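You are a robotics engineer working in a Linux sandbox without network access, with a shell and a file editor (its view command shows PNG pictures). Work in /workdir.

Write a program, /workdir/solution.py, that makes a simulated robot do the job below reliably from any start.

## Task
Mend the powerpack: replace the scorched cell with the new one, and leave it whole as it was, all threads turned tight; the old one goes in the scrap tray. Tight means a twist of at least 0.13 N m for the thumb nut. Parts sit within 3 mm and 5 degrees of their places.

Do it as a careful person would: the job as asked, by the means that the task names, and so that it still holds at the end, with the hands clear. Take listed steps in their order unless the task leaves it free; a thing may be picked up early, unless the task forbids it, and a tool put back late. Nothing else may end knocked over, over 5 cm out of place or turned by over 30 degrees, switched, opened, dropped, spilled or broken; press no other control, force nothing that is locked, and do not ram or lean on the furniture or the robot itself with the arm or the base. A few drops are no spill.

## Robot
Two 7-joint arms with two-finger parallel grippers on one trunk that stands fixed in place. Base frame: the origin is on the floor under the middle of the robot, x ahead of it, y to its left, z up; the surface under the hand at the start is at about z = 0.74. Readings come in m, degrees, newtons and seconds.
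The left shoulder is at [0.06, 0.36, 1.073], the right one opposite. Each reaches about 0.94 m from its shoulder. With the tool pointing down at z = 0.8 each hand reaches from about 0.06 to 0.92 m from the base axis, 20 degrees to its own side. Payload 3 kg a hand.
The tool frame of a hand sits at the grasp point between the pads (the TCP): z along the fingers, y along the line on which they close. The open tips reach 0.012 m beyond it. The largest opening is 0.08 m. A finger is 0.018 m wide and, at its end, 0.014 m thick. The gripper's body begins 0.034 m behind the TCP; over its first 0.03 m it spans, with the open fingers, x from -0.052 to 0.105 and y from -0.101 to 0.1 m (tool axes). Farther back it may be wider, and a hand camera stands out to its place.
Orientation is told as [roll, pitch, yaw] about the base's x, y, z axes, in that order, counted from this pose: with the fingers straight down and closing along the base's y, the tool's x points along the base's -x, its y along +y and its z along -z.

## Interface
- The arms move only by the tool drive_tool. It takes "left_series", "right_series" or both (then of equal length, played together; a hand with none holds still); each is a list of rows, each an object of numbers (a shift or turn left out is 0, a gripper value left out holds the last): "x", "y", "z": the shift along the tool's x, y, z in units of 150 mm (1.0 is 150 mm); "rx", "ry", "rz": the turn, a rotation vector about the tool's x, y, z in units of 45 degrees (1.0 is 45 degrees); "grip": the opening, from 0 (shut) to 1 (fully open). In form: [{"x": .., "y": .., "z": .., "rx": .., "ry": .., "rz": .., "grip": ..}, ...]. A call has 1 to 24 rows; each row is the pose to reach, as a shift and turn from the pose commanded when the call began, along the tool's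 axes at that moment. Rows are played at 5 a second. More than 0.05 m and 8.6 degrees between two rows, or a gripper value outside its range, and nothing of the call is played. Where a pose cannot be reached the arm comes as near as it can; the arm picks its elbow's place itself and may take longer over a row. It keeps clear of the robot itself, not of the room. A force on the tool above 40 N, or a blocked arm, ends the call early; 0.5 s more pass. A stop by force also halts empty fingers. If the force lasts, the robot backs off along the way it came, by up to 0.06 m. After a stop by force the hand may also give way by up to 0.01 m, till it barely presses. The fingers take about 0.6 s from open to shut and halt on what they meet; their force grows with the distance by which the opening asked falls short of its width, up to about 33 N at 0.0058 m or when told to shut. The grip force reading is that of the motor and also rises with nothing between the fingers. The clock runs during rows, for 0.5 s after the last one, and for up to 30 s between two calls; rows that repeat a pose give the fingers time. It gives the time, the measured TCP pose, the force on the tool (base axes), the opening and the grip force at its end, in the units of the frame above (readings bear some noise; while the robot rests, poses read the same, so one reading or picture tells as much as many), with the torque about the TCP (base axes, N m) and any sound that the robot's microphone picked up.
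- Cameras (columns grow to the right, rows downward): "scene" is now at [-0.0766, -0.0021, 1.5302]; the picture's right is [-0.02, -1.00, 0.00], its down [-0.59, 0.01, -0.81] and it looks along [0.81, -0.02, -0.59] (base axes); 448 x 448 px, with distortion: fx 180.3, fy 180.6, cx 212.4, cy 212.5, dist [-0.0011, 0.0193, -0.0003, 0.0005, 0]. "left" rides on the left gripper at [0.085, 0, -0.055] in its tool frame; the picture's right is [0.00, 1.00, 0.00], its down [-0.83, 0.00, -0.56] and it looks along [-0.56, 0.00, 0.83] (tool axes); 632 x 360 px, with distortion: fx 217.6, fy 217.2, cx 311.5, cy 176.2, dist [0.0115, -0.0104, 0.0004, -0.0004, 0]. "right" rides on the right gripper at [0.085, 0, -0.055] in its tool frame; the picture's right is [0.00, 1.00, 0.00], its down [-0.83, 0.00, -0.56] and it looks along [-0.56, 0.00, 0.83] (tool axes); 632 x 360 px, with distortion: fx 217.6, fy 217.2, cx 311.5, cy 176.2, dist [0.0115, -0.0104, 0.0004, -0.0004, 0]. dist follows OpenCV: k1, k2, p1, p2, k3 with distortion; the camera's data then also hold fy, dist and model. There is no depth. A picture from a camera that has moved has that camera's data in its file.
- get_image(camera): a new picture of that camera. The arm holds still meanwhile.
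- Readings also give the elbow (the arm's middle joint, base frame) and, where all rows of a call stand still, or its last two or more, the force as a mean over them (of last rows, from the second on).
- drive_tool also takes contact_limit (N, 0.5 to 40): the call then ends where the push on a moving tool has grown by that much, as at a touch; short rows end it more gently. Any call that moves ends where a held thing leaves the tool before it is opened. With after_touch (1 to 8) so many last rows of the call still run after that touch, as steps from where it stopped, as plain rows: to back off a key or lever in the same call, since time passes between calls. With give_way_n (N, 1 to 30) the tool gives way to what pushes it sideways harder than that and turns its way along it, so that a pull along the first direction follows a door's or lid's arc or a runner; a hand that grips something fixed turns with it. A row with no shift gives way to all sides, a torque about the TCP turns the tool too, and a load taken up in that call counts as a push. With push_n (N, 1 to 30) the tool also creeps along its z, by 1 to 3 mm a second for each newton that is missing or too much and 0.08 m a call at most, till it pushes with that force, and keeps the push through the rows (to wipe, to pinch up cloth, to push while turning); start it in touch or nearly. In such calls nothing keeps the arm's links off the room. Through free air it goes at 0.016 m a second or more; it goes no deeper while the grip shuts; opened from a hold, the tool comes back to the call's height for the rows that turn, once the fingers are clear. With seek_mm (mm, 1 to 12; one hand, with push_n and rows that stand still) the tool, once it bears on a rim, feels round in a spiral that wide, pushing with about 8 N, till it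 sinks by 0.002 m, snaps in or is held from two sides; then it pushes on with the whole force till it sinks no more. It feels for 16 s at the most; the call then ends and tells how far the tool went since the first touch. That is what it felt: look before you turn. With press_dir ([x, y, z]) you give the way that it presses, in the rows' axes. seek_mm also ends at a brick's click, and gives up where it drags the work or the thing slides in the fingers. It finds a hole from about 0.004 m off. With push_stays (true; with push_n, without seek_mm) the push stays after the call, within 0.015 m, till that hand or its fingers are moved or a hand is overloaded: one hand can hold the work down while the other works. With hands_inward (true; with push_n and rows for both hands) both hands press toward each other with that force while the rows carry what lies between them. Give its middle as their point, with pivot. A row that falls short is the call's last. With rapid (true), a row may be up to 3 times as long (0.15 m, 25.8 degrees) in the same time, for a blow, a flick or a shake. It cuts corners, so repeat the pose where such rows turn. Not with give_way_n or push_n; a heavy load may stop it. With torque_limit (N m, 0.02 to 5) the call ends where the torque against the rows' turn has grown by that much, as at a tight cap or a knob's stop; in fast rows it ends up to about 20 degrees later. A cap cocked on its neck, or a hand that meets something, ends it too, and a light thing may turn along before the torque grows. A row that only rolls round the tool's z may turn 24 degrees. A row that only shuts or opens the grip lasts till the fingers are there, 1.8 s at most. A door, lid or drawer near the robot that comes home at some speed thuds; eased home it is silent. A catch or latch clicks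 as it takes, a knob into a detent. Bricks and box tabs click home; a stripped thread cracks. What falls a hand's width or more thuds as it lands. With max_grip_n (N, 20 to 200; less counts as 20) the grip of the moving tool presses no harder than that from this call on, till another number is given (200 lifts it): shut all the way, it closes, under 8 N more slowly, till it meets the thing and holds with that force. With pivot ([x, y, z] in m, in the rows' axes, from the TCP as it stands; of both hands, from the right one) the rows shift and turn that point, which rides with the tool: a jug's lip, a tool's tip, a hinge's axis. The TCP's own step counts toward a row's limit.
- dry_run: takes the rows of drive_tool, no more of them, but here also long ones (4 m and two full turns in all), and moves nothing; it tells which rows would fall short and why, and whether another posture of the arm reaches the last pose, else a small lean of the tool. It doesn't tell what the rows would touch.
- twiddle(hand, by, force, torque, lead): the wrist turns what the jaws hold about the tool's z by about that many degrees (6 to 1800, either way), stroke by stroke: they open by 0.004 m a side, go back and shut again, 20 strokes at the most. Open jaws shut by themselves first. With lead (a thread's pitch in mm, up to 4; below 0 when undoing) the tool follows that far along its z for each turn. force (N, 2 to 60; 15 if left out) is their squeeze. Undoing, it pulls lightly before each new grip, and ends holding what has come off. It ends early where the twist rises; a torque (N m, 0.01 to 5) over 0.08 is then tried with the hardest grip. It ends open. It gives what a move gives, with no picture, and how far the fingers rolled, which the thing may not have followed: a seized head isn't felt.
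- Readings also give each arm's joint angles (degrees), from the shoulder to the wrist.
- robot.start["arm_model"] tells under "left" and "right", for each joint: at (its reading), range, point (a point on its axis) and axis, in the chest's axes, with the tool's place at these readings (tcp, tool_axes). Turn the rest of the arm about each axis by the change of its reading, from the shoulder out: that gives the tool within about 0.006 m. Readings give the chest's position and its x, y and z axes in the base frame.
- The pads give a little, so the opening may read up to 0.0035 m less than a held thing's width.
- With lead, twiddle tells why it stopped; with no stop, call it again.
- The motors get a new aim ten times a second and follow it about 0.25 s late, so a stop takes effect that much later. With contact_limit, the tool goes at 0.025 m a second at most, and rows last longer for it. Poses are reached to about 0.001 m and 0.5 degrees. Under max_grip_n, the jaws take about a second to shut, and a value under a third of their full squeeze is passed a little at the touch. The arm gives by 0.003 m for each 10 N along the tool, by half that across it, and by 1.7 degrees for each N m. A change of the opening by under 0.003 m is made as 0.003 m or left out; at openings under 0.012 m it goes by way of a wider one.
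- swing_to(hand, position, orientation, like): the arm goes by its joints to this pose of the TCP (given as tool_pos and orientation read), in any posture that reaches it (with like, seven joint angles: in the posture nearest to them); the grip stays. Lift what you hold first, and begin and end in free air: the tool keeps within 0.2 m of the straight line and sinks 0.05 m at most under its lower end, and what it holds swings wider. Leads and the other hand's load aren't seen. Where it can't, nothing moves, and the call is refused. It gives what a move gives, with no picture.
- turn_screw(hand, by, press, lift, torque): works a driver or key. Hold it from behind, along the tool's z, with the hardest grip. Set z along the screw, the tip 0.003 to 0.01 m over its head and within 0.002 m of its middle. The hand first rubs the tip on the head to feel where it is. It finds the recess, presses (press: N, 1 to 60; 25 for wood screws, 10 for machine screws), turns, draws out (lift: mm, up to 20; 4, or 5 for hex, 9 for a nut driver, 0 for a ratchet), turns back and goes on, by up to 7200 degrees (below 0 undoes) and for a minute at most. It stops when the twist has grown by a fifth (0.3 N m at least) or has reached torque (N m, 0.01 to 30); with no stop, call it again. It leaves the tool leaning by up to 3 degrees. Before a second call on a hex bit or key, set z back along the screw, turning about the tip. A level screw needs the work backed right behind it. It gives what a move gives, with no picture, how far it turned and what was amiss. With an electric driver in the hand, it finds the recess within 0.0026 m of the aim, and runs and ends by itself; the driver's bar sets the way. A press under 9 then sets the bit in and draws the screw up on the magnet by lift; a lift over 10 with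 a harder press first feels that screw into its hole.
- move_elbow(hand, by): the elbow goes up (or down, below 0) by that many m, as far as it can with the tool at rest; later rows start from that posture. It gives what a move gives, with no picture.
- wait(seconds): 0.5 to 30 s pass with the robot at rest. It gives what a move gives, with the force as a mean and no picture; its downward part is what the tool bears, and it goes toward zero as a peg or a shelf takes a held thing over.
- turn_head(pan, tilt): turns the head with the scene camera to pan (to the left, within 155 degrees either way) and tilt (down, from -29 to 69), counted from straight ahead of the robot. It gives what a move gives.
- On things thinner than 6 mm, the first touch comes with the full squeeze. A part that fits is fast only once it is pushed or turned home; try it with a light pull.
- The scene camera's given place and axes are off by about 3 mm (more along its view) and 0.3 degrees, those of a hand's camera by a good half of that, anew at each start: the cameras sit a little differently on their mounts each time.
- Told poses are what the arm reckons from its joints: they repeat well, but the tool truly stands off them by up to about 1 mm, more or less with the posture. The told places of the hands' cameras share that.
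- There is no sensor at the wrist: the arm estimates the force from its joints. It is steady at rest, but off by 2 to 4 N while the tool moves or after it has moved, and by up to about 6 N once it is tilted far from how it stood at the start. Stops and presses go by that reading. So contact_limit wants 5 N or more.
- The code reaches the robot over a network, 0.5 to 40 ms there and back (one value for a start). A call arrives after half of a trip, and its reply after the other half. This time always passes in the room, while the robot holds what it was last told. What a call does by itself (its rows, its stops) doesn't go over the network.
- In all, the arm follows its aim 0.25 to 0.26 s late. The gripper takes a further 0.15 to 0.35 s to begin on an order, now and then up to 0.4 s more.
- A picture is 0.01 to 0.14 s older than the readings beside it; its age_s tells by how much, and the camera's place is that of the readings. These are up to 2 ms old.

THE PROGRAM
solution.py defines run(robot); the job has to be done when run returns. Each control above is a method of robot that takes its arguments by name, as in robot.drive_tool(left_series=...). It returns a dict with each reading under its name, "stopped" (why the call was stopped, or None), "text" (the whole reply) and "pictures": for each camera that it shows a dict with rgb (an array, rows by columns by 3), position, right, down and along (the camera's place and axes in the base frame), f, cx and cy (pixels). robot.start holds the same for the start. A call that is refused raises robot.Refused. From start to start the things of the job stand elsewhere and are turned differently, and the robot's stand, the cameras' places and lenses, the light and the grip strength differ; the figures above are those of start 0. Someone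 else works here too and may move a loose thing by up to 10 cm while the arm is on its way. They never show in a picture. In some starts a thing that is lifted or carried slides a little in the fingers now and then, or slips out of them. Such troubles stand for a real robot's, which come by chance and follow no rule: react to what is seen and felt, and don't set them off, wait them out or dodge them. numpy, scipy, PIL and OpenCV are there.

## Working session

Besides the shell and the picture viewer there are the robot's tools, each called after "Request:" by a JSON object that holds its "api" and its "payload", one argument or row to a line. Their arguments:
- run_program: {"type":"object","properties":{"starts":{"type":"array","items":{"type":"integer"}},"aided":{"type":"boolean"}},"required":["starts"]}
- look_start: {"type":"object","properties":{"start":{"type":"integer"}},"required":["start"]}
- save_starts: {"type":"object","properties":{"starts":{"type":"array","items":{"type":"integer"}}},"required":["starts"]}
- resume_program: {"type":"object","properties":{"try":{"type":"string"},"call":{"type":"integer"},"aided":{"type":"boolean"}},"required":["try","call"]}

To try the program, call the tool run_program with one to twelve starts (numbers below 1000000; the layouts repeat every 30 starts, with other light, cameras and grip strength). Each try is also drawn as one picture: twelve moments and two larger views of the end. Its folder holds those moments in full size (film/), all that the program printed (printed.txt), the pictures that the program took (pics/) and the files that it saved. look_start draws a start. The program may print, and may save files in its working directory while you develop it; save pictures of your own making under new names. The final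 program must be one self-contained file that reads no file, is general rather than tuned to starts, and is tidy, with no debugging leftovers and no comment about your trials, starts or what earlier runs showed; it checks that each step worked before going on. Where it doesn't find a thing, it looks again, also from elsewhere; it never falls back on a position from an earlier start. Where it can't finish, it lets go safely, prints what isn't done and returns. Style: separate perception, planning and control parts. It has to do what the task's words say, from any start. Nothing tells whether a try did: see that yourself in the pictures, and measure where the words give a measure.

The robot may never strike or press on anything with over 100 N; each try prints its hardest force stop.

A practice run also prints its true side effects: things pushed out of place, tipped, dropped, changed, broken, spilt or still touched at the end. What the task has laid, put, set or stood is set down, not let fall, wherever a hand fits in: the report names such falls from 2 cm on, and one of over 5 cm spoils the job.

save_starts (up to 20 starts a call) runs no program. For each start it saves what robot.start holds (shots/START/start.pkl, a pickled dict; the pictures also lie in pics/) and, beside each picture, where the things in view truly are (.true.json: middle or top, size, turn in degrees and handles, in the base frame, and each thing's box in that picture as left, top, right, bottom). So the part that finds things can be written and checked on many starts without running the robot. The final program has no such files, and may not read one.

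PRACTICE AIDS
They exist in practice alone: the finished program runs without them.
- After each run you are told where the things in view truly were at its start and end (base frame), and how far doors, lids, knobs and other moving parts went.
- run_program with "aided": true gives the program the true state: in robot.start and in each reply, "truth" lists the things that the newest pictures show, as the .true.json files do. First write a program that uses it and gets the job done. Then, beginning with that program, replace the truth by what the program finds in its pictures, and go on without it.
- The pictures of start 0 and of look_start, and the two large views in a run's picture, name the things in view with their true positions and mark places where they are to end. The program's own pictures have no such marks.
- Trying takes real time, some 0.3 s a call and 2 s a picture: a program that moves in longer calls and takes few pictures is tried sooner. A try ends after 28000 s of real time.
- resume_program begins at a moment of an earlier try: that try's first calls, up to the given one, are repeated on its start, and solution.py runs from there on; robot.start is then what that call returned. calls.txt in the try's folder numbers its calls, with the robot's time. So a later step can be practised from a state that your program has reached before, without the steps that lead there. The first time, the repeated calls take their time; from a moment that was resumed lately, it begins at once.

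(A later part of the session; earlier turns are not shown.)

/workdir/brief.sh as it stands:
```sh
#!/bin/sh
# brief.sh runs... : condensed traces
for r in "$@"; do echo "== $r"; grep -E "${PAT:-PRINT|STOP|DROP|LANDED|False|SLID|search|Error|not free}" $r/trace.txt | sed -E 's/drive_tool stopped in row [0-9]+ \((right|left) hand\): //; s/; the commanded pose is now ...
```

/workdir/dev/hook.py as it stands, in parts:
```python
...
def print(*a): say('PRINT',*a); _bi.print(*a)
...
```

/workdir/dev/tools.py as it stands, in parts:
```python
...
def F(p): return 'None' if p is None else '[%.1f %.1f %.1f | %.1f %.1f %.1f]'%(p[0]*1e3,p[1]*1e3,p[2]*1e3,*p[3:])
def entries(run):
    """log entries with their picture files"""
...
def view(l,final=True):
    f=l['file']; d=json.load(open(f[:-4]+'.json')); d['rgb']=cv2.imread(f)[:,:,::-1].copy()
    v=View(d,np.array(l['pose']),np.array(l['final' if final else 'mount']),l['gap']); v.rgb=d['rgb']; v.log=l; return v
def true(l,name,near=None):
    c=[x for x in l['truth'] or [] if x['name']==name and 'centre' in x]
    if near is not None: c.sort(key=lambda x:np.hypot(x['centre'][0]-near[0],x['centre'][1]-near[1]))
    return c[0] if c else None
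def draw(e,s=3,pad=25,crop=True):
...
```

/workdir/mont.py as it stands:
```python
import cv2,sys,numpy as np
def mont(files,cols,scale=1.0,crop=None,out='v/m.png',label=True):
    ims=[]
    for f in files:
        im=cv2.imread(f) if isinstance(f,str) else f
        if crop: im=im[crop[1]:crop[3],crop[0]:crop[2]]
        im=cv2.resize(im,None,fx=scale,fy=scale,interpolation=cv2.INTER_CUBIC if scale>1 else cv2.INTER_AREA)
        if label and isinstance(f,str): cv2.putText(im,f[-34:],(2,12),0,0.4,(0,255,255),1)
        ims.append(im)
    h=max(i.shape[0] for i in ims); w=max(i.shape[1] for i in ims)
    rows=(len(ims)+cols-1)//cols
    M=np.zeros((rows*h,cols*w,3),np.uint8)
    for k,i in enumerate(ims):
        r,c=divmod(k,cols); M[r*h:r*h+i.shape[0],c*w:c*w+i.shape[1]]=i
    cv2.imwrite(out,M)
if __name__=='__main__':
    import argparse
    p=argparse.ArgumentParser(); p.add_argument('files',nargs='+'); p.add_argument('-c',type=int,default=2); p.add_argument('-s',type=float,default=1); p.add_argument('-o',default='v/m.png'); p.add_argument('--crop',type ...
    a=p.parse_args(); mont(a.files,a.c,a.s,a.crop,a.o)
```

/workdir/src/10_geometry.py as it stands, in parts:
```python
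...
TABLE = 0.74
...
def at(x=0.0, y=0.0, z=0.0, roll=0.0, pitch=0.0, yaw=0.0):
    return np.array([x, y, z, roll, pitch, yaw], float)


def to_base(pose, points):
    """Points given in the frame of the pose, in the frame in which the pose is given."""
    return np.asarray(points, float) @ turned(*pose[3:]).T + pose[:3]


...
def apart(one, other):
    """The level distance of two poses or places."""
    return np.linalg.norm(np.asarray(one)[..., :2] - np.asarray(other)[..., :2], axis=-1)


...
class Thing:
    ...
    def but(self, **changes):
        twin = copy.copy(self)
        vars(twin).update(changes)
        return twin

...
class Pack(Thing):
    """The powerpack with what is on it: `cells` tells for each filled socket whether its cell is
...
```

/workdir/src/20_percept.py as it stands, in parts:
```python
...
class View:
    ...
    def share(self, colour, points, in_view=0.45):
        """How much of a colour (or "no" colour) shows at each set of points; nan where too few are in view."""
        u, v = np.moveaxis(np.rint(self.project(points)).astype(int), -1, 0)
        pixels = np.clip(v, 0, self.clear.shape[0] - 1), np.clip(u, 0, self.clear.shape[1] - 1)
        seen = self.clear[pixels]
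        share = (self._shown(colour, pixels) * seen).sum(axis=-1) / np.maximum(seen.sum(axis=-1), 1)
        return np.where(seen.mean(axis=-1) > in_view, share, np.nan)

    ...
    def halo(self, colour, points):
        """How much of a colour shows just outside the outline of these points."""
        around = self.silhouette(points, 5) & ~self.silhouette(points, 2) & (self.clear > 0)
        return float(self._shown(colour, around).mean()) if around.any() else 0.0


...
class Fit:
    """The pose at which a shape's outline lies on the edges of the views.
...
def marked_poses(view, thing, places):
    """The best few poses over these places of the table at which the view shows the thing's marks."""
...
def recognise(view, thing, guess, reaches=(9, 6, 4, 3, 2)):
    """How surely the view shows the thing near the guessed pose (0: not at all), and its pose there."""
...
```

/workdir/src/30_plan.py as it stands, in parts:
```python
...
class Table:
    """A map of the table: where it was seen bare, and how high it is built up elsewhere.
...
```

Request:
{"api": "run_program", "payload": {
  "starts": [60,62,63,65,66,67,68,69,70,73,75,77],
  "aided": true
}}

```text
start 60: the program ran to its end; ended at 1338 s after 403 calls; force stops 0; side effects: none; picture: runs/052_start60/film.png
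truly, at the start (base frame, m): cell frame middle [0.613, -0.095, 0.81], turned -90.0 degrees; contact lid middle [0.613, -0.095, 0.822], turned -90.0 degrees; battery cell middle [0.613, -0.061, 0.781], turned -90.0 degrees; battery cell middle [0.613, -0.083, 0.781], turned -90.0 degrees; new cell middle [0.534, -0.097, 0.773], turned 146.0 degrees; battery cell middle [0.613, -0.129, 0.781], turned -90.0 degrees; thumb nut middle [0.613, -0.032, 0.836], turned -90.0 degrees; thumb nut middle [0.613, -0.158, 0.836], turned -90.0 degrees; scorched cell middle [0.613, -0.106, 0.781], turned -90.0 degrees; scrap tray top [0.528, 0.032, 0.744], turned 3.0 degrees; swab tube middle [0.52, -0.344, 0.785], turned -90.0 degrees; red lens brush middle [0.43, -0.362, 0.788], turned -90.0 degrees; lens fluid bottle middle [0.53, -0.397, 0.774], turned -90.0 degrees; air blower middle [0.435, -0.427, 0.798], turned -90.0 degrees; putty pot middle [0.525, -0.467, 0.769], turned -90.0 degrees; cleaning caddy middle [0.533, -0.422, 0.752], turned -90.0 degrees
truly, at the end (base frame, m): cell frame middle [0.613, -0.095, 0.81], turned -91.0 degrees; contact lid middle [0.614, -0.095, 0.822], turned -91.0 degrees; battery cell middle [0.614, -0.061, 0.781], turned -91.0 degrees; battery cell middle [0.614, -0.083, 0.781], turned -91.0 degrees; new cell middle [0.613, -0.106, 0.781], turned 145.0 degrees; battery cell middle [0.613, -0.128, 0.781], turned -91.0 degrees; thumb nut middle [0.614, -0.031, 0.836], turned -66.0 degrees; thumb nut middle [0.612, -0.157, 0.836], turned 86.0 degrees; scorched cell middle [0.528, 0.034, 0.777], turned -90.0 degrees; scrap tray top [0.528, 0.032, 0.744], turned 3.0 degrees; screen spray middle [0.44, -0.494, 0.795], turned -90.0 degrees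; air blower middle [0.435, -0.427, 0.798], turned -90.0 degrees; red lens brush middle [0.43, -0.362, 0.788], turned -90.0 degrees; putty pot middle [0.525, -0.467, 0.769], turned -90.0 degrees; swab tube middle [0.52, -0.344, 0.785], turned -90.0 degrees; lens fluid bottle middle [0.53, -0.397, 0.774], turned -90.0 degrees
The powerpack is mended.

start 62: the program ran to its end; ended at 1380 s after 437 calls; force stops 0; side effects: none; picture: runs/052_start62/film.png
truly, at the start (base frame, m): cell frame middle [0.613, -0.045, 0.81], turned -90.0 degrees; contact lid middle [0.613, -0.045, 0.822], turned -90.0 degrees; battery cell middle [0.613, -0.011, 0.781], turned -90.0 degrees; battery cell middle [0.613, -0.033, 0.781], turned -90.0 degrees; new cell middle [0.729, 0.021, 0.773], turned 128.0 degrees; battery cell middle [0.613, -0.079, 0.781], turned -90.0 degrees; thumb nut middle [0.613, 0.018, 0.836], turned -90.0 degrees; thumb nut middle [0.613, -0.108, 0.836], turned -90.0 degrees; scorched cell middle [0.613, -0.056, 0.781], turned -90.0 degrees; scrap tray top [0.635, -0.195, 0.744], turned -90.0 degrees; swab tube middle [0.52, -0.294, 0.785], turned -90.0 degrees; lens fluid bottle middle [0.53, -0.347, 0.774], turned -90.0 degrees; cell stand middle [0.613, 0.105, 0.751], turned -90.0 degrees; orange keycap middle [0.644, 0.192, 0.745], turned -90.0 degrees; grey keycap middle [0.644, 0.24, 0.745], turned -90.0 degrees; scrap tray middle [0.635, -0.195, 0.752], turned -90.0 degrees
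truly, at the end (base frame, m): cell frame middle [0.613, -0.044, 0.81], turned -91.0 degrees; contact lid middle [0.613, -0.045, 0.822], turned -91.0 degrees; battery cell middle [0.614, -0.011, 0.781], turned -92.0 degrees; battery cell middle [0.613, -0.033, 0.781], turned -91.0 degrees; new cell middle [0.613, -0.056, 0.781], turned 157.0 degrees; battery cell middle [0.612, -0.078, 0.781], turned -92.0 degrees; thumb nut middle [0.615, 0.019, 0.836], turned -52.0 degrees; thumb nut middle [0.611, -0.107, 0.836], turned 136.0 degrees; scorched cell middle [0.635, -0.193, 0.777], turned -90.0 degrees; scrap tray top [0.635, -0.195, 0.744], turned -90.0 degrees; screen spray middle [0.44, -0.444, 0.795], turned -90.0 degrees; air blower middle [0.435, -0.377, 0.798], turned -90.0 degrees; red lens brush middle [0.43, -0.312, 0.788], turned -90.0 degrees; putty pot middle [0.525, -0.417, 0.769], turned -90.0 degrees; lens fluid bottle middle [0.53, -0.347, 0.774], turned -90.0 degrees; swab tube middle [0.52, -0.294, 0.785], turned -90.0 degrees
While trying to put the lid back: the fingers did not get the lid.
The powerpack is mended.

start 63: the program ran to its end; ended at 1566 s after 477 calls; force stops 0; side effects: none; picture: runs/052_start63/film.png
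truly, at the start (base frame, m): cell frame middle [0.513, 0.055, 0.81], turned -90.0 degrees; contact lid middle [0.513, 0.055, 0.822], turned -90.0 degrees; new cell middle [0.463, 0.266, 0.773], turned 59.0 degrees; thumb nut middle [0.513, 0.118, 0.836], turned -90.0 degrees; thumb nut middle [0.513, -0.008, 0.836], turned -90.0 degrees; scrap tray top [0.468, -0.091, 0.744], turned 11.0 degrees; swab tube middle [0.42, -0.194, 0.785], turned -90.0 degrees; scrap tray middle [0.468, -0.091, 0.752], turned 11.0 degrees; orange keycap middle [0.544, 0.292, 0.745], turned -90.0 degrees; lens fluid bottle middle [0.43, -0.247, 0.774], turned -90.0 degrees; cell stand middle [0.513, 0.205, 0.751], turned -90.0 degrees; powerpack base middle [0.513, 0.055, 0.79], turned -90.0 degrees; grey keycap middle [0.544, 0.34, 0.745], turned -90.0 degrees; grey keycap middle [0.596, 0.292, 0.745], turned -97.0 degrees; cleaning caddy middle [0.433, -0.272, 0.752], turned -90.0 degrees; orange keycap middle [0.596, 0.34, 0.745], turned -97.0 degrees
truly, at the end (base frame, m): cell frame middle [0.513, 0.056, 0.81], turned -90.0 degrees; contact lid middle [0.513, 0.056, 0.822], turned -90.0 degrees; battery cell middle [0.513, 0.09, 0.781], turned -90.0 degrees; battery cell middle [0.513, 0.068, 0.781], turned -90.0 degrees; new cell middle [0.513, 0.045, 0.781], turned 58.0 degrees; battery cell middle [0.512, 0.023, 0.781], turned -90.0 degrees; thumb nut middle [0.513, 0.12, 0.836], turned -47.0 degrees; thumb nut middle [0.512, -0.006, 0.836], turned 47.0 degrees; scorched cell middle [0.468, -0.088, 0.777], turned -89.0 degrees; scrap tray top [0.468, -0.091, 0.744], turned 11.0 degrees; screen spray middle [0.34, -0.344, 0.795], turned -90.0 degrees; putty pot middle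 [0.425, -0.317, 0.769], turned -90.0 degrees; air blower middle [0.335, -0.277, 0.798], turned -90.0 degrees; keypad base middle [0.545, 0.54, 0.755], turned -90.0 degrees; lens fluid bottle middle [0.43, -0.247, 0.774], turned -90.0 degrees; red lens brush middle [0.33, -0.212, 0.788], turned -90.0 degrees
While trying to see how the work stands: the powerpack is not seen in one place.
While trying to put the frame back: the right hand did not get to its place (out of reach).
The powerpack is mended.

start 65: the program ran to its end; ended at 1381 s after 430 calls; force stops 0; side effects: none; picture: runs/052_start65/film.png
truly, at the start (base frame, m): cell frame middle [0.563, 0.055, 0.81], turned -90.0 degrees; contact lid middle [0.563, 0.055, 0.822], turned -90.0 degrees; new cell middle [0.466, -0.009, 0.773], turned 30.0 degrees; thumb nut middle [0.563, 0.118, 0.836], turned -90.0 degrees; thumb nut middle [0.563, -0.008, 0.836], turned -90.0 degrees; scrap tray top [0.597, -0.095, 0.744], turned 168.0 degrees; swab tube middle [0.47, -0.194, 0.785], turned -90.0 degrees; lens fluid bottle middle [0.48, -0.247, 0.774], turned -90.0 degrees; grey keycap middle [0.593, 0.34, 0.745], turned -90.0 degrees; orange keycap middle [0.646, 0.34, 0.745], turned -97.0 degrees; orange keycap middle [0.593, 0.292, 0.745], turned -90.0 degrees; teal keycap middle [0.593, 0.388, 0.745], turned -83.0 degrees; grey keycap middle [0.646, 0.292, 0.745], turned -97.0 degrees; teal keycap middle [0.646, 0.388, 0.745], turned -83.0 degrees; cleaning caddy middle [0.483, -0.272, 0.752], turned -90.0 degrees; scrap tray middle [0.597, -0.095, 0.752], turned 168.0 degrees
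truly, at the end (base frame, m): cell frame middle [0.563, 0.055, 0.81], turned -91.0 degrees; contact lid middle [0.563, 0.055, 0.822], turned -91.0 degrees; battery cell middle [0.563, 0.089, 0.781], turned -90.0 degrees; battery cell middle [0.563, 0.066, 0.781], turned -91.0 degrees; new cell middle [0.563, 0.044, 0.781], turned 74.0 degrees; battery cell middle [0.562, 0.021, 0.781], turned -91.0 degrees; thumb nut middle [0.564, 0.118, 0.836], turned 102.0 degrees; thumb nut middle [0.562, -0.008, 0.836], turned -158.0 degrees; scorched cell middle [0.597, -0.094, 0.777], turned -90.0 degrees; scrap tray top [0.597, -0.095, 0.744], turned 168.0 degrees; screen spray middle [0.39, -0.344, 0.795], turned -90.0 degrees; air blower middle [0.385, -0.277, 0.798], turned -90.0 degrees; putty pot middle [0.475, -0.317, 0.769], turned -90.0 degrees; red lens brush middle [0.38, -0.212, 0.788], turned -90.0 degrees; keypad base middle [0.595, 0.54, 0.755], turned -90.0 degrees; lens fluid bottle middle [0.48, -0.247, 0.774], turned -90.0 degrees
While trying to take the lid off: the lid has left the fingers.
While trying to put the lid back: the lid has left the fingers.
While trying to put the lid back: the lid has left the fingers.
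The powerpack is mended.

start 66: the program ran to its end; ended at 1357 s after 419 calls; force stops 0; side effects: none; picture: runs/052_start66/film.png
truly, at the start (base frame, m): cell frame middle [0.513, 0.005, 0.81], turned -90.0 degrees; contact lid middle [0.513, 0.005, 0.822], turned -90.0 degrees; new cell middle [0.351, 0.109, 0.773], turned 143.0 degrees; thumb nut middle [0.513, 0.068, 0.836], turned -90.0 degrees; thumb nut middle [0.513, -0.058, 0.836], turned -90.0 degrees; scrap tray top [0.535, -0.145, 0.744], turned -90.0 degrees; grey keycap middle [0.596, 0.242, 0.745], turned -97.0 degrees; black knob middle [0.675, 0.305, 0.748], turned -90.0 degrees; swab tube middle [0.42, -0.244, 0.785], turned -90.0 degrees; orange keycap middle [0.596, 0.29, 0.745], turned -97.0 degrees; orange keycap middle [0.544, 0.242, 0.745], turned -90.0 degrees; teal keycap middle [0.596, 0.338, 0.745], turned -83.0 degrees; grey keycap middle [0.543, 0.29, 0.745], turned -90.0 degrees; teal keycap middle [0.543, 0.338, 0.745], turned -83.0 degrees; lens fluid bottle middle [0.43, -0.297, 0.774], turned -90.0 degrees; powerpack leaflet middle [0.784, 0.03, 0.873], turned -103.0 degrees
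truly, at the end (base frame, m): cell frame middle [0.513, 0.005, 0.81], turned -90.0 degrees; contact lid middle [0.513, 0.005, 0.822], turned -90.0 degrees; battery cell middle [0.513, 0.039, 0.781], turned -90.0 degrees; battery cell middle [0.513, 0.017, 0.781], turned -90.0 degrees; new cell middle [0.513, -0.006, 0.781], turned 142.0 degrees; battery cell middle [0.513, -0.028, 0.781], turned -90.0 degrees; thumb nut middle [0.513, 0.069, 0.836], turned 112.0 degrees; thumb nut middle [0.513, -0.057, 0.836], turned -162.0 degrees; scorched cell middle [0.534, -0.143, 0.777], turned -90.0 degrees; scrap tray top [0.535, -0.145, 0.744], turned -90.0 degrees; screen spray middle [0.34, -0.394, 0.795], turned -90.0 degrees; putty pot middle [0.425, -0.367, 0.769], turned -90.0 degrees; air blower middle [0.335, -0.327, 0.798], turned -90.0 degrees; red lens brush middle [0.33, -0.262, 0.788], turned -90.0 degrees; lens fluid bottle middle [0.43, -0.297, 0.774], turned -90.0 degrees; swab tube middle [0.42, -0.244, 0.785], turned -90.0 degrees
The powerpack is mended.

start 67: the program ran to its end; ended at 1362 s after 419 calls; force stops 0; side effects: none; picture: runs/052_start67/film.png
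truly, at the start (base frame, m): cell frame middle [0.613, 0.005, 0.81], turned -90.0 degrees; contact lid middle [0.613, 0.005, 0.822], turned -90.0 degrees; battery cell middle [0.613, 0.039, 0.781], turned -90.0 degrees; battery cell middle [0.613, 0.017, 0.781], turned -90.0 degrees; new cell middle [0.723, 0.049, 0.773], turned -110.0 degrees; battery cell middle [0.613, -0.029, 0.781], turned -90.0 degrees; thumb nut middle [0.613, 0.068, 0.836], turned -90.0 degrees; thumb nut middle [0.613, -0.058, 0.836], turned -90.0 degrees; scorched cell middle [0.613, -0.006, 0.781], turned -90.0 degrees; scrap tray top [0.635, -0.145, 0.744], turned -90.0 degrees; swab tube middle [0.52, -0.244, 0.785], turned -90.0 degrees; lens fluid bottle middle [0.53, -0.297, 0.774], turned -90.0 degrees; red lens brush middle [0.43, -0.262, 0.788], turned -90.0 degrees; scrap tray middle [0.635, -0.145, 0.752], turned -90.0 degrees; cleaning caddy middle [0.533, -0.322, 0.752], turned -90.0 degrees; air blower middle [0.435, -0.327, 0.798], turned -90.0 degrees
truly, at the end (base frame, m): cell frame middle [0.612, 0.004, 0.81], turned -90.0 degrees; contact lid middle [0.612, 0.004, 0.822], turned -90.0 degrees; battery cell middle [0.612, 0.037, 0.781], turned -89.0 degrees; battery cell middle [0.612, 0.015, 0.781], turned -90.0 degrees; new cell middle [0.612, -0.007, 0.781], turned -109.0 degrees; battery cell middle [0.612, -0.03, 0.781], turned -90.0 degrees; thumb nut middle [0.612, 0.067, 0.836], turned -53.0 degrees; thumb nut middle [0.612, -0.059, 0.836], turned 143.0 degrees; scorched cell middle [0.636, -0.143, 0.777], turned -91.0 degrees; scrap tray top [0.635, -0.145, 0.744], turned -90.0 degrees; screen spray middle [0.44, -0.394, 0.795], turned -90.0 degrees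; air blower middle [0.435, -0.327, 0.798], turned -90.0 degrees; putty pot middle [0.525, -0.367, 0.769], turned -90.0 degrees; red lens brush middle [0.43, -0.262, 0.788], turned -90.0 degrees; lens fluid bottle middle [0.53, -0.297, 0.774], turned -90.0 degrees; swab tube middle [0.52, -0.244, 0.785], turned -90.0 degrees
The powerpack is mended.

start 68: the program ran to its end; ended at 1236 s after 341 calls; force stops 0; side effects: none; picture: runs/052_start68/film.png
truly, at the start (base frame, m): cell frame middle [0.563, 0.055, 0.81], turned -90.0 degrees; contact lid middle [0.563, 0.055, 0.822], turned -90.0 degrees; new cell middle [0.62, 0.14, 0.773], turned -51.0 degrees; thumb nut middle [0.563, 0.118, 0.836], turned -90.0 degrees; thumb nut middle [0.563, -0.008, 0.836], turned -90.0 degrees; scrap tray top [0.593, -0.102, 0.744], turned 178.0 degrees; grey keycap middle [0.593, 0.34, 0.745], turned -90.0 degrees; orange keycap middle [0.646, 0.34, 0.745], turned -97.0 degrees; orange keycap middle [0.593, 0.292, 0.745], turned -90.0 degrees; grey keycap middle [0.646, 0.292, 0.745], turned -97.0 degrees; teal keycap middle [0.593, 0.388, 0.745], turned -83.0 degrees; teal keycap middle [0.646, 0.388, 0.745], turned -83.0 degrees; swab tube middle [0.47, -0.194, 0.785], turned -90.0 degrees; cleaning caddy middle [0.483, -0.272, 0.752], turned -90.0 degrees; black knob middle [0.725, 0.355, 0.748], turned -90.0 degrees; lens fluid bottle middle [0.48, -0.247, 0.774], turned -90.0 degrees
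truly, at the end (base frame, m): cell frame middle [0.564, 0.055, 0.81], turned -91.0 degrees; contact lid middle [0.564, 0.055, 0.822], turned -91.0 degrees; battery cell middle [0.564, 0.089, 0.781], turned -90.0 degrees; battery cell middle [0.564, 0.067, 0.781], turned -91.0 degrees; new cell middle [0.564, 0.044, 0.781], turned -6.0 degrees; battery cell middle [0.564, 0.021, 0.781], turned -91.0 degrees; thumb nut middle [0.564, 0.118, 0.836], turned -116.0 degrees; thumb nut middle [0.564, -0.008, 0.836], turned 139.0 degrees; scorched cell middle [0.593, -0.1, 0.777], turned -90.0 degrees; scrap tray top [0.593, -0.102, 0.744], turned 178.0 degrees; screen spray middle [0.39, -0.344, 0.795], turned -90.0 degrees; air blower middle [0.385, -0.277, 0.798], turned -90.0 degrees; putty pot middle [0.475, -0.317, 0.769], turned -90.0 degrees; red lens brush middle [0.38, -0.212, 0.788], turned -90.0 degrees; keypad base middle [0.595, 0.54, 0.755], turned -90.0 degrees; lens fluid bottle middle [0.48, -0.247, 0.774], turned -90.0 degrees
The powerpack is mended.

start 69: the program ran to its end; ended at 1343 s after 407 calls; force stops 0; side effects: none; picture: runs/052_start69/film.png
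truly, at the start (base frame, m): cell frame middle [0.513, 0.005, 0.81], turned -90.0 degrees; contact lid middle [0.513, 0.005, 0.822], turned -90.0 degrees; new cell middle [0.6, 0.039, 0.773], turned -91.0 degrees; thumb nut middle [0.513, 0.068, 0.836], turned -90.0 degrees; thumb nut middle [0.513, -0.058, 0.836], turned -90.0 degrees; scrap tray top [0.611, -0.068, 0.744], turned -157.0 degrees; orange keycap middle [0.596, 0.29, 0.745], turned -97.0 degrees; teal keycap middle [0.596, 0.338, 0.745], turned -83.0 degrees; grey keycap middle [0.543, 0.29, 0.745], turned -90.0 degrees; black knob middle [0.675, 0.305, 0.748], turned -90.0 degrees; teal keycap middle [0.543, 0.338, 0.745], turned -83.0 degrees; grey keycap middle [0.596, 0.242, 0.745], turned -97.0 degrees; orange keycap middle [0.544, 0.242, 0.745], turned -90.0 degrees; circuit board middle [0.637, 0.49, 0.764], turned -90.0 degrees; cell stand middle [0.513, 0.155, 0.751], turned -90.0 degrees; keypad base middle [0.545, 0.49, 0.755], turned -90.0 degrees
truly, at the end (base frame, m): cell frame middle [0.513, 0.005, 0.81], turned -90.0 degrees; contact lid middle [0.513, 0.005, 0.822], turned -90.0 degrees; battery cell middle [0.513, 0.039, 0.781], turned -90.0 degrees; battery cell middle [0.513, 0.017, 0.781], turned -90.0 degrees; new cell middle [0.513, -0.006, 0.781], turned -106.0 degrees; battery cell middle [0.513, -0.029, 0.781], turned -90.0 degrees; thumb nut middle [0.513, 0.068, 0.836], turned 110.0 degrees; thumb nut middle [0.513, -0.058, 0.836], turned 140.0 degrees; scorched cell middle [0.61, -0.067, 0.777], turned -75.0 degrees; scrap tray top [0.611, -0.068, 0.744], turned -157.0 degrees; screen spray middle [0.34, -0.394, 0.795], turned -90.0 degrees; putty pot middle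 [0.425, -0.367, 0.769], turned -90.0 degrees; air blower middle [0.335, -0.327, 0.798], turned -90.0 degrees; red lens brush middle [0.33, -0.262, 0.788], turned -90.0 degrees; lens fluid bottle middle [0.43, -0.297, 0.774], turned -90.0 degrees; keypad base middle [0.545, 0.49, 0.755], turned -90.0 degrees
The powerpack is mended.

start 70: the program ran to its end; ended at 1267 s after 361 calls; force stops 0; side effects: none; picture: runs/052_start70/film.png
truly, at the start (base frame, m): cell frame middle [0.513, 0.005, 0.81], turned -90.0 degrees; contact lid middle [0.513, 0.005, 0.822], turned -90.0 degrees; new cell middle [0.418, 0.023, 0.773], turned 156.0 degrees; thumb nut middle [0.513, 0.068, 0.836], turned -90.0 degrees; thumb nut middle [0.513, -0.058, 0.836], turned -90.0 degrees; scrap tray top [0.535, -0.145, 0.744], turned -90.0 degrees; orange keycap middle [0.544, 0.242, 0.745], turned -90.0 degrees; cell stand middle [0.513, 0.155, 0.751], turned -90.0 degrees; grey keycap middle [0.543, 0.29, 0.745], turned -90.0 degrees; grey keycap middle [0.596, 0.242, 0.745], turned -97.0 degrees; orange keycap middle [0.596, 0.29, 0.745], turned -97.0 degrees; teal keycap middle [0.543, 0.338, 0.745], turned -83.0 degrees; teal keycap middle [0.596, 0.338, 0.745], turned -83.0 degrees; black knob middle [0.675, 0.305, 0.748], turned -90.0 degrees; powerpack base middle [0.513, 0.005, 0.79], turned -90.0 degrees; swab tube middle [0.42, -0.244, 0.785], turned -90.0 degrees
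truly, at the end (base frame, m): cell frame middle [0.513, 0.005, 0.81], turned -90.0 degrees; contact lid middle [0.513, 0.005, 0.822], turned -90.0 degrees; battery cell middle [0.513, 0.039, 0.781], turned -90.0 degrees; battery cell middle [0.513, 0.016, 0.781], turned -90.0 degrees; new cell middle [0.514, -0.006, 0.781], turned 171.0 degrees; battery cell middle [0.514, -0.029, 0.781], turned -90.0 degrees; thumb nut middle [0.514, 0.068, 0.836], turned -142.0 degrees; thumb nut middle [0.513, -0.058, 0.836], turned -79.0 degrees; scorched cell middle [0.536, -0.143, 0.777], turned -90.0 degrees; scrap tray top [0.535, -0.145, 0.744], turned -90.0 degrees; screen spray middle [0.34, -0.394, 0.795], turned -90.0 degrees; putty pot middle [0.425, -0.367, 0.769], turned -90.0 degrees; air blower middle [0.335, -0.327, 0.798], turned -90.0 degrees; red lens brush middle [0.33, -0.262, 0.788], turned -90.0 degrees; lens fluid bottle middle [0.43, -0.297, 0.774], turned -90.0 degrees; swab tube middle [0.42, -0.244, 0.785], turned -90.0 degrees
The powerpack is mended.

start 73: the program ran to its end; ended at 1262 s after 350 calls; force stops 0; side effects: none; picture: runs/052_start73/film.png
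truly, at the start (base frame, m): cell frame middle [0.513, 0.005, 0.81], turned -90.0 degrees; contact lid middle [0.513, 0.005, 0.822], turned -90.0 degrees; new cell middle [0.589, 0.152, 0.773], turned -136.0 degrees; thumb nut middle [0.513, 0.068, 0.836], turned -90.0 degrees; thumb nut middle [0.513, -0.058, 0.836], turned -90.0 degrees; scrap tray top [0.535, -0.145, 0.744], turned -90.0 degrees; cleaning caddy middle [0.433, -0.322, 0.752], turned -90.0 degrees; swab tube middle [0.42, -0.244, 0.785], turned -90.0 degrees; lens fluid bottle middle [0.43, -0.297, 0.774], turned -90.0 degrees; green cloth middle [0.755, -0.397, 0.758], its own corners [[0.816, -0.3, 0.743], [0.733, -0.369, 0.741], [0.672, -0.501, 0.741], [0.827, -0.375, 0.741]], 22% lying open; scrap tray middle [0.535, -0.145, 0.752], turned -90.0 degrees; putty pot middle [0.425, -0.367, 0.769], turned -90.0 degrees; black knob middle [0.675, 0.305, 0.748], turned -90.0 degrees; grey keycap middle [0.596, 0.242, 0.745], turned -97.0 degrees; orange keycap middle [0.596, 0.29, 0.745], turned -97.0 degrees; teal keycap middle [0.596, 0.338, 0.745], turned -83.0 degrees
truly, at the end (base frame, m): cell frame middle [0.513, 0.003, 0.81], turned -90.0 degrees; contact lid middle [0.513, 0.003, 0.822], turned -90.0 degrees; battery cell middle [0.513, 0.037, 0.781], turned -89.0 degrees; battery cell middle [0.512, 0.015, 0.781], turned -90.0 degrees; new cell middle [0.512, -0.008, 0.781], turned -144.0 degrees; battery cell middle [0.513, -0.031, 0.781], turned -90.0 degrees; thumb nut middle [0.512, 0.066, 0.836], turned 110.0 degrees; thumb nut middle [0.513, -0.06, 0.836], turned 101.0 degrees; scorched cell middle [0.535, -0.142, 0.777], turned -105.0 degrees; scrap tray top [0.535, -0.145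, 0.744], turned -90.0 degrees; screen spray middle [0.34, -0.394, 0.795], turned -90.0 degrees; putty pot middle [0.425, -0.367, 0.769], turned -90.0 degrees; air blower middle [0.335, -0.327, 0.798], turned -90.0 degrees; red lens brush middle [0.33, -0.262, 0.788], turned -90.0 degrees; lens fluid bottle middle [0.43, -0.297, 0.774], turned -90.0 degrees; swab tube middle [0.42, -0.244, 0.785], turned -90.0 degrees
The powerpack is mended.

start 75: the program ran to its end; ended at 1326 s after 398 calls; force stops 0; side effects: none; picture: runs/052_start75/film.png
truly, at the start (base frame, m): cell frame middle [0.563, -0.095, 0.81], turned -90.0 degrees; contact lid middle [0.563, -0.095, 0.822], turned -90.0 degrees; new cell middle [0.5, -0.096, 0.773], turned 167.0 degrees; thumb nut middle [0.563, -0.032, 0.836], turned -90.0 degrees; thumb nut middle [0.563, -0.158, 0.836], turned -90.0 degrees; scrap tray top [0.585, -0.245, 0.744], turned -90.0 degrees; swab tube middle [0.47, -0.344, 0.785], turned -90.0 degrees; lens fluid bottle middle [0.48, -0.397, 0.774], turned -90.0 degrees; putty pot middle [0.475, -0.467, 0.769], turned -90.0 degrees; cleaning caddy middle [0.483, -0.422, 0.752], turned -90.0 degrees; red lens brush middle [0.38, -0.362, 0.788], turned -90.0 degrees; air blower middle [0.385, -0.427, 0.798], turned -90.0 degrees; screen spray middle [0.39, -0.494, 0.795], turned -90.0 degrees; orange keycap middle [0.594, 0.142, 0.745], turned -90.0 degrees; grey keycap middle [0.594, 0.19, 0.745], turned -90.0 degrees; cell stand middle [0.563, 0.055, 0.751], turned -90.0 degrees
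truly, at the end (base frame, m): cell frame middle [0.563, -0.095, 0.81], turned -90.0 degrees; contact lid middle [0.563, -0.095, 0.822], turned -90.0 degrees; battery cell middle [0.564, -0.062, 0.781], turned -90.0 degrees; battery cell middle [0.564, -0.084, 0.781], turned -90.0 degrees; new cell middle [0.564, -0.107, 0.781], turned -103.0 degrees; battery cell middle [0.564, -0.129, 0.781], turned -90.0 degrees; thumb nut middle [0.563, -0.032, 0.836], turned -66.0 degrees; thumb nut middle [0.564, -0.158, 0.836], turned -101.0 degrees; scorched cell middle [0.586, -0.242, 0.777], turned -90.0 degrees; scrap tray top [0.585, -0.245, 0.744], turned -90.0 degrees; screen spray middle [0.39, -0.494, 0.795], turned -90.0 degrees; air blower middle [0.385, -0.427, 0.798], turned -90.0 degrees; red lens brush middle [0.38, -0.362, 0.788], turned -90.0 degrees; putty pot middle [0.475, -0.467, 0.769], turned -90.0 degrees; lens fluid bottle middle [0.48, -0.397, 0.774], turned -90.0 degrees; swab tube middle [0.47, -0.344, 0.785], turned -90.0 degrees
The powerpack is mended.

start 77: the program ran to its end; ended at 1409 s after 434 calls; force stops 0; side effects: none; picture: runs/052_start77/film.png
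truly, at the start (base frame, m): cell frame middle [0.563, -0.045, 0.81], turned -90.0 degrees; contact lid middle [0.563, -0.045, 0.822], turned -90.0 degrees; new cell middle [0.506, 0.086, 0.773], turned 154.0 degrees; thumb nut middle [0.563, 0.018, 0.836], turned -90.0 degrees; thumb nut middle [0.563, -0.108, 0.836], turned -90.0 degrees; scrap tray top [0.467, -0.098, 0.744], turned 15.0 degrees; orange keycap middle [0.594, 0.192, 0.745], turned -90.0 degrees; grey keycap middle [0.646, 0.192, 0.745], turned -97.0 degrees; cell stand middle [0.563, 0.105, 0.751], turned -90.0 degrees; grey keycap middle [0.594, 0.24, 0.745], turned -90.0 degrees; orange keycap middle [0.646, 0.24, 0.745], turned -97.0 degrees; teal keycap middle [0.594, 0.288, 0.745], turned -83.0 degrees; teal keycap middle [0.646, 0.288, 0.745], turned -83.0 degrees; black knob middle [0.725, 0.255, 0.748], turned -90.0 degrees; swab tube middle [0.47, -0.294, 0.785], turned -90.0 degrees; powerpack base middle [0.563, -0.045, 0.79], turned -90.0 degrees
truly, at the end (base frame, m): cell frame middle [0.562, -0.045, 0.81], turned -92.0 degrees; contact lid middle [0.562, -0.045, 0.822], turned -91.0 degrees; battery cell middle [0.563, -0.012, 0.781], turned -91.0 degrees; battery cell middle [0.563, -0.034, 0.781], turned -91.0 degrees; new cell middle [0.562, -0.056, 0.781], turned 152.0 degrees; battery cell middle [0.562, -0.079, 0.781], turned -92.0 degrees; thumb nut middle [0.564, 0.018, 0.836], turned -67.0 degrees; thumb nut middle [0.561, -0.108, 0.836], turned -135.0 degrees; scorched cell middle [0.467, -0.097, 0.777], turned -70.0 degrees; scrap tray top [0.467, -0.098, 0.744], turned 15.0 degrees; screen spray middle [0.39, -0.444, 0.795], turned -90.0 degrees; air blower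 middle [0.385, -0.377, 0.798], turned -90.0 degrees; putty pot middle [0.475, -0.417, 0.769], turned -90.0 degrees; red lens brush middle [0.38, -0.312, 0.788], turned -90.0 degrees; lens fluid bottle middle [0.48, -0.347, 0.774], turned -90.0 degrees; swab tube middle [0.47, -0.294, 0.785], turned -90.0 degrees
While trying to take the frame off: the frame has left the fingers.
The powerpack is mended.
```

```bash
cd /workdir; for r in runs/052_*; do echo -n "$r: "; awk '/tighten_nut/{printf " |%s ", $4} /twiddle 20 0.2 /{printf "%s%s ", ($0~/torque/?"S":""), $7} /straighten/{printf " STRAIGHTEN"} END{print ""}' $r/trace.txt; done; PAT='PRINT|STOP|False|search|pack \[|close' N=60 ./brief.sh runs/052_start63; PAT='PRINT|STOP|False|search|sight lid|take|pick_up' N=60 ./brief.sh runs/052_start62 | grep -B8 -A8 PRINT | head -40
```

```text
runs/052_start60:  STRAIGHTEN |-1 20.0 20.0 20.0 20.0 20.0 S11.0 S2.0  |1 S0.0 S0.0 
runs/052_start62:  |-1 20.0 20.0 20.0 20.0 S2.0 S1.0  |1 S11.0 S1.0 
runs/052_start63:  STRAIGHTEN |-1 20.0 20.0 20.0 20.0 S1.0 S2.0  |1 S0.0 S12.0 
runs/052_start65:  |-1 20.0 20.0 20.0 20.0 S2.0 S2.0  |1 S8.0 S2.0 
runs/052_start66:  |-1 20.0 20.0 20.0 S2.0 S1.0  STRAIGHTEN |1 S0.0 S2.0 
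runs/052_start67:  |-1 20.0 20.0 20.0 S1.0 S2.0  |1 S1.0 S1.0 
runs/052_start68:  |-1 20.0 20.0 20.0 20.0 S2.0 S2.0  |1 S0.0 S0.0 
runs/052_start69:  |-1 20.0 20.0 20.0 20.0 20.0 S1.0 S2.0  |1 S2.0 S2.0  STRAIGHTEN
runs/052_start70:  STRAIGHTEN |-1 20.0 20.0 20.0 20.0 20.0 S2.0 S2.0  |1 S12.0 S12.0 
runs/052_start73:  |-1 20.0 20.0 20.0 20.0 20.0 20.0 S2.0 S2.0  |1 S2.0 S2.0 
runs/052_start75:  |-1 20.0 20.0 20.0 20.0 20.0 S1.0 S2.0  |1 S1.0 S1.0 
runs/052_start77:  |-1 20.0 20.0 20.0 20.0 S2.0 S1.0  |1 S1.0 S1.0 
== runs/052_start63
 40.4 #14 sight powerpack False [514.1 54 740 | 0 0 90.2] true [0.513, 0.055, 0.79] yaw -90 tilt 0
 40.4 #14 search powerpack
 50.2 #18 sight powerpack False [514.1 54 740 | 0 0 90.2] true [0.513, 0.055, 0.79] yaw -90 tilt 0
 72.1 #26 sight powerpack False [513.6 53.5 740 | 0 0 90.8] true [0.513, 0.055, 0.79] yaw -90 tilt 0
 72.1 #26 search powerpack
 81.1 #30 sight powerpack False [513.6 53.5 740 | 0 0 90.8] true [0.513, 0.055, 0.79] yaw -90 tilt 0
 96.3 #35 sight powerpack False [514.7 54.8 740 | 0 0 89.9] true [0.513, 0.055, 0.79] yaw -90 tilt 0
 101.5 #37 sight powerpack False [514.7 54.8 740 | 0 0 89.9] true [0.513, 0.055, 0.79] yaw -90 tilt 0
 101.5 #37 sight powerpack False [513.6 53.5 740 | 0 0 90.8] true [0.513, 0.055, 0.79] yaw -90 tilt 0
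 121.3 #43 sight powerpack False [514.6 5.7 740 | 0 0 90.7] true [0.513, 0.055, 0.79] yaw -90 tilt 0
 125.6 #45 sight powerpack False [514.6 5.7 740 | 0 0 90.7] true [0.513, 0.055, 0.79] yaw -90 tilt 0
 125.6 #45 sight powerpack False [513.6 53.5 740 | 0 0 90.8] true [0.513, 0.055, 0.79] yaw -90 tilt 0
 137.7 #48 sight powerpack False [513.6 53.5 740 | 0 0 90.8] true [0.513, 0.055, 0.79] yaw -90 tilt 0
 144.8 #50 sight powerpack False [513.6 53.5 740 | 0 0 90.8] true [0.513, 0.055, 0.79] yaw -90 tilt 0
 153 #52 sight powerpack False [513.6 53.5 740 | 0 0 90.8] true [0.513, 0.055, 0.79] yaw -90 tilt 0
 160.9 #54 sight powerpack False [513.6 53.5 740 | 0 0 90.8] true [0.513, 0.055, 0.79] yaw -90 tilt 0
 170.4 #56 sight powerpack False [513.6 53.5 740 | 0 0 90.8] true [0.513, 0.055, 0.79] yaw -90 tilt 0
 175.9 #58 sight powerpack False [513.6 53.5 740 | 0 0 90.8] true [0.513, 0.055, 0.79] yaw -90 tilt 0
 180.1 #60 sight powerpack False [513.6 53.5 740 | 0 0 90.8] true [0.513, 0.055, 0.79] yaw -90 tilt 0
 190 #63 sight powerpack False [513.6 53.5 740 | 0 0 90.8] 
 190 PRINT see how the work stands: the powerpack is not seen in one place.
 235.3 #75 pack [512.4 53.4 740 | 0 0 90.7] lid {-1: -3.5, 1: -0.1} true [0.513, 0.055, 0.79] yaw -90 tilt 0
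 260.7 #91 pack [512.6 55.7 740 | 0 0 89.8] lid {-1: -0.1, 1: 0.1} true [0.513, 0.055, 0.79] yaw -90 tilt 0
 484.4 #120 pack [510.6 52.8 740 | 0 0 91.7] lid {1: 0} true [0.511, 0.052, 0.79] yaw -88 tilt 0
 708.3 #150 pack [509.5 55.7 740 | 0 0 88.2] lid {} true [0.51, 0.055, 0.79] yaw -92 tilt 0
 747.3 #175 pack [509.6 55.6 740 | 0 0 88.1] oxoo {} true [0.51, 0.055, 0.79] yaw -92 tilt 0
 783.6 #201 pack [509.5 55.9 740 | 0 0 88.2] o-oo {} true [0.51, 0.055, 0.79] yaw -92 tilt 0
 817.8 #224 pack [509.4 55.8 740 | 0 0 88.2] oooo {} true [0.51, 0.055, 0.79] yaw -92 tilt 0
 836.6 PRINT put the frame back: the right hand did not get to its place (out of reach).
 859.1 #253 pack [509.7 55.9 740 | 0 0 88.2] oooo {} true [0.51, 0.055, 0.79] yaw -92 tilt 0
 859.1 #253 search frame
 864 #256 sight frame False None 
 867.5 #258 sight frame False None 
 915 #290 pack [509.8 55.9 740 | 0 0 88.2] frame {} true [0.51, 0.055, 0.79] yaw -92 tilt 0
 954.4 #318 pack [509.8 54.7 740 | 0 0 88.2] lid {} true [0.51, 0.055, 0.79] yaw -92 tilt 0
1125 #353 pack [511.5 53.8 740 | 0 0 89] lid {-1: 0.1} true [0.512, 0.053, 0.79] yaw -91 tilt 0
1321.4 #382 pack [511.4 55.6 740 | 0 0 88] lid {-1: -0.1, 1: -0.1} true [0.512, 0.055, 0.79] yaw -92 tilt 0
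1354.6 #394 pack [511.7 55.6 740 | 0 0 88] lid {-1: -0.2, 1: -0.2} true [0.512, 0.055, 0.79] yaw -92 tilt 0
1378.3 #410 pack [512.6 57 740 | 0 0 89.6] lid {-1: -0.3, 1: 0} true [0.513, 0.057, 0.79] yaw -90 tilt 0
1475.8 #441 pack [512.3 57.1 740 | 0 0 89.6] lid {-1: -0.3, 1: 0.2} true [0.513, 0.057, 0.79] yaw -90 tilt 0
1551.4 #467 pack [512.5 57.1 740 | 0 0 89.7] lid {-1: -0.5, 1: 0.1} true [0.513, 0.057, 0.79] yaw -90 tilt 0
1559.3 #475 pack [512 57.3 740 | 0 0 89.7] lid {-1: -0.4, 1: 0.2} true [0.513, 0.057, 0.79] yaw -90 tilt 0
1565.9 PRINT The powerpack is mended.
 561.5 #123 take r 0.0335 [0.4 -0 -13.8 | 0 -0.1 0] hand 0 91
 600.2 #148 take r 0.0172 [0.4 -0 -63.7 | 0 -0.1 0] hand 0 91
 623 #166 pick_up new cell None
 635.2 #175 take r 0.0172 [-0 0 -63 | 0 0.1 -0] hand -0 60
 658.2 #192 pick_up frame [0 0 66 | 0 0 0]
 672.6 #202 take r 0.0335 [-0.6 -0 -13.4 | 0 -0.1 0] hand 0 2
 697.9 #219 pick_up lid [0 0 75 | 0 -0 -0]
 705.4 #223 sight lid True [447.8 95.3 740 | 0 0 91.8] true [0.448, 0.095, 0.747] yaw -88 tilt 0
 714.2 PRINT put the lid back: the fingers did not get the lid.
 720.2 #234 pick_up lid [0 0 75 | 0 -0 -0]
 727.7 #238 sight lid True [546.8 78 740 | 0 0 100.7] true [0.546, 0.078, 0.747] yaw -79 tilt 0
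 732.7 #242 sight lid True [546 78.1 740 | 0 0 100.7] true [0.546, 0.078, 0.747] yaw -79 tilt 0
 745.2 #249 take r 0.0435 [-30.1 -0 -12.6 | 0 0.1 0] hand -0 101
 767 #264 sight lid True [472.9 100.4 740 | 0 0 100.4] true [0.473, 0.1, 0.747] yaw -80 tilt 0
 768.2 #265 pick_up lid [0 0 75 | 0 -0 -0]
 769.2 #267 sight lid True [472.8 100.3 740 | 0 0 100.4] true [0.473, 0.1, 0.747] yaw -80 tilt 0
 778.1 #274 take r 0.0435 [0.1 0 -12.6 | 0 -0 0] hand 0 100
 802.6 #293 pick_up nut None
 817.9 #303 take r 0.0196 [-0.2 -0 -13.8 | 0 -0.1 -0] hand 0 45
 971.5 #328 pick_up nut None
 987.1 #338 take r 0.0196 [0.2 -0 -14.1 | 0 -0 -0] hand 0 90
1379.8 PRINT The powerpack is mended.
```

```bash
cd /workdir/dev; cat > t15.py <<'EOF'
from tools import *
run=sys.argv[1]; E=entries(run); ims=[]
for n in map(int,sys.argv[2:]):
    l=min(E,key=lambda l:abs(l['n']-n)); v=view(l,False); p=Pack('p')
    tr=true(l,'powerpack base') or true(l,'contact lid')
    pose=at(*tr['centre'][:2],TABLE,yaw=tr['yaw']+180)
    for st in (p,p.but(nuts={})):
        f=Fit([v],st.shape,pose,st.play,reaches=(6,4,3,2))
        print(n,[(c,le,round(float(v.share(c,to_base(f.pose,pts))),2)) for c,le,pts in st.marks])
        print('   support %.2f halo %.2f'%(f.support,v.halo('ground',to_base(f.pose,st.hull))),F(f.pose),'rec %.2f'%recognise(v,st,pose,(6,4,3,2))[0],[F(g) for g in marked_poses(v,st,Table.POINTS[apart(Table.POINTS,pose)<0.03,:2])])
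    ims.append(draw(f.edges[0],2,crop=False))
mont(ims,2,0.62,out='/workdir/v/a.png')
EOF
python3 t15.py 052_start63 14 26 35 75; sed -n '/^ 817.8/,/^ 915/p' ../runs/052_start63/trace.txt | cut -c1-200
```

```text
14 [('dark', 0.7, 1.0), ('pale', 0.4, 1.0), ('pale', 0.4, 0.62), ('dark', 0.25, 0.68), ('dark', 0.25, 0.2), ('wood', 0.15, 0.72), ('no ground', 0.6, 1.0), ('no ground', 0.6, 0.97), ('ground', 0.1, 0.54)]
   support 0.43 halo 0.95 [512.3 57.0 740.0 | 0.0 0.0 89.3] rec 0.00 ['[512.0 56.0 740.0 | 0.0 0.0 90.0]']
14 [('dark', 0.7, 1.0), ('dark', 0.25, 0.38), ('dark', 0.25, 0.4), ('wood', 0.15, 0.75), ('no ground', 0.6, 1.0), ('no ground', 0.6, 1.0), ('ground', 0.1, 0.54)]
   support 0.37 halo 0.95 [512.9 54.3 740.0 | 0.0 0.0 90.1] rec 0.36 ['[512.0 56.0 740.0 | 0.0 0.0 90.0]', '[496.0 56.0 740.0 | 0.0 0.0 90.0]']
26 [('dark', 0.7, 0.92), ('pale', 0.4, 0.74), ('pale', 0.4, 1.0), ('dark', 0.25, 0.2), ('dark', 0.25, 0.6), ('wood', 0.15, 0.71), ('no ground', 0.6, 1.0), ('no ground', 0.6, 0.95), ('ground', 0.1, 0.47)]
   support 0.44 halo 0.98 [513.0 52.5 740.0 | 0.0 0.0 91.0] rec 0.00 ['[512.0 52.0 740.0 | 0.0 0.0 90.0]']
26 [('dark', 0.7, 0.9), ('dark', 0.25, 0.2), ('dark', 0.25, 0.4), ('wood', 0.15, 0.72), ('no ground', 0.6, 1.0), ('no ground', 0.6, 1.0), ('ground', 0.1, 0.5)]
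   support 0.44 halo 0.99 [513.6 52.4 740.0 | 0.0 0.0 90.2] rec 0.00 ['[508.0 52.0 740.0 | 0.0 0.0 90.0]', '[520.0 52.0 740.0 | 0.0 0.0 82.5]']
35 [('dark', 0.7, 1.0), ('pale', 0.4, 1.0), ('pale', 0.4, 0.97), ('dark', 0.25, 0.9), ('dark', 0.25, 0.16), ('wood', 0.15, 1.0), ('no ground', 0.6, 1.0), ('no ground', 0.6, 1.0), ('ground', 0.1, 0.89)]
   support 0.67 halo 1.00 [513.7 56.8 740.0 | 0.0 0.0 89.8] rec 0.00 ['[512.0 56.0 740.0 | 0.0 0.0 90.0]']
35 [('dark', 0.7, 1.0), ('dark', 0.25, 0.9), ('dark', 0.25, 0.2), ('wood', 0.15, 1.0), ('no ground', 0.6, 1.0), ('no ground', 0.6, 1.0), ('ground', 0.1, 0.89)]
   support 0.75 halo 0.98 [513.4 57.2 740.0 | 0.0 0.0 90.6] rec 0.00 ['[512.0 56.0 740.0 | 0.0 0.0 90.0]']
75 [('dark', 0.7, 1.0), ('pale', 0.4, 0.86), ('pale', 0.4, 1.0), ('dark', 0.25, 0.3), ('dark', 0.25, 0.7), ('wood', 0.15, 0.74), ('no ground', 0.6, 1.0), ('no ground', 0.6, 1.0), ('ground', 0.1, 0.49)]
   support 0.46 halo 0.94 [512.1 53.3 740.0 | 0.0 0.0 90.4] rec 0.44 ['[512.0 56.0 740.0 | 0.0 0.0 90.0]']
75 [('dark', 0.7, 1.0), ('dark', 0.25, 0.2), ('dark', 0.25, 0.66), ('wood', 0.15, 0.74), ('no ground', 0.6, 1.0), ('no ground', 0.6, 1.0), ('ground', 0.1, 0.5)]
   support 0.40 halo 0.94 [512.7 53.7 740.0 | 0.0 0.0 90.6] rec 0.00 ['[512.0 56.0 740.0 | 0.0 0.0 90.0]', '[500.0 56.0 740.0 | 0.0 0.0 82.5]', '[488.0 56.0 740.0 | 0.0 0.0 90.0]']
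 817.8   #224 pack [509.4 55.8 740.0 | 0.0 0.0 88.2] oooo {} true [0.51, 0.055, 0.79] yaw -92.0 tilt 0
 817.8 #224 replace_frame
 817.8 #224 pick_up lid [0.0 0.0 75.0 | 0.0 -0.0 0.0]
 824.8   #228 sight lid True [332.9 328.6 749.0 | 0.0 0.0 88.1] true [0.333, 0.327, 0.756] yaw -92.0 tilt 0
 832.6   #234 take r 0.0435 [0.8 -0.0 -12.2 | 0.0 0.1 0.0] hand -0 88
 836.6   #237 ['right hand out of reach, approached as far as the arm can: row 1 (row 1: the arm would meet the other arm; short by 0.008 m and 0.0 degrees)']
 836.6 PRINT While trying to put the frame back: the right hand did not get to its place (out of reach).
 836.6 #238 set_down [408.0 240.0 741.0 | 0.0 0.0 88.3]
 843.8   #242 hold same [0.8 -0.0 -12.2 | 0.0 0.1 0.0] centre [407.1 240.4 788.5] true [0.408, 0.239, 0.789] yaw -92.0 tilt 0
 849.2   #245 touch 8.1 over 745.2 [407.9 239.5 753.3 | -0.1 -0.1 88.4]
 853.5   #249 sight lid True [408.2 240.1 740.0 | 0.0 0.0 88.1] true [0.409, 0.239, 0.747] yaw -92.0 tilt 0
 859.1   #253 pack [509.7 55.9 740.0 | 0.0 0.0 88.2] oooo {} true [0.51, 0.055, 0.79] yaw -92.0 tilt 0
 859.1 #253 search frame
 864.0   #256 sight frame False None 
 867.5   #258 sight frame False None 
 874.1   #261 sight frame True [332.9 328.8 740.0 | 0.0 0.0 89.3] true [0.335, 0.326, 0.744] yaw -92.0 tilt 0
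 880.9   #265 sight frame True [334.1 326.7 740.0 | 0.0 0.0 88.2] true [0.335, 0.326, 0.744] yaw -92.0 tilt 0
 880.9 #265 replace_frame
 880.9 #265 pick_up frame [0.0 0.0 66.0 | 0.0 0.0 0.0]
 882.3   #267 sight frame True [333.9 326.5 740.0 | 0.0 0.0 88.1] true [0.335, 0.326, 0.744] yaw -92.0 tilt 0
 890.2   #273 take r 0.0336 [0.4 -0.0 -13.6 | 0.0 -0.0 -0.0] hand 0 88
 891.5 #274 seat [0.0 0.0 66.0 | 0.0 0.0 0.0] 0.099 0.003
 899.5   #280 hold same [0.4 -0.0 -13.6 | 0.0 -0.0 -0.0] centre [509.7  55.9 869.4] true [0.51, 0.056, 0.87] yaw -91.0 tilt 0
 908.5   #285 touch 6.5 over 812.6 [509.8 55.5 819.1 | 0.0 0.1 88.1]
 915.0   #290 pack [509.8 55.9 740.0 | 0.0 0.0 88.2] frame {} true [0.51, 0.055, 0.79] yaw -92.0 tilt 0
```

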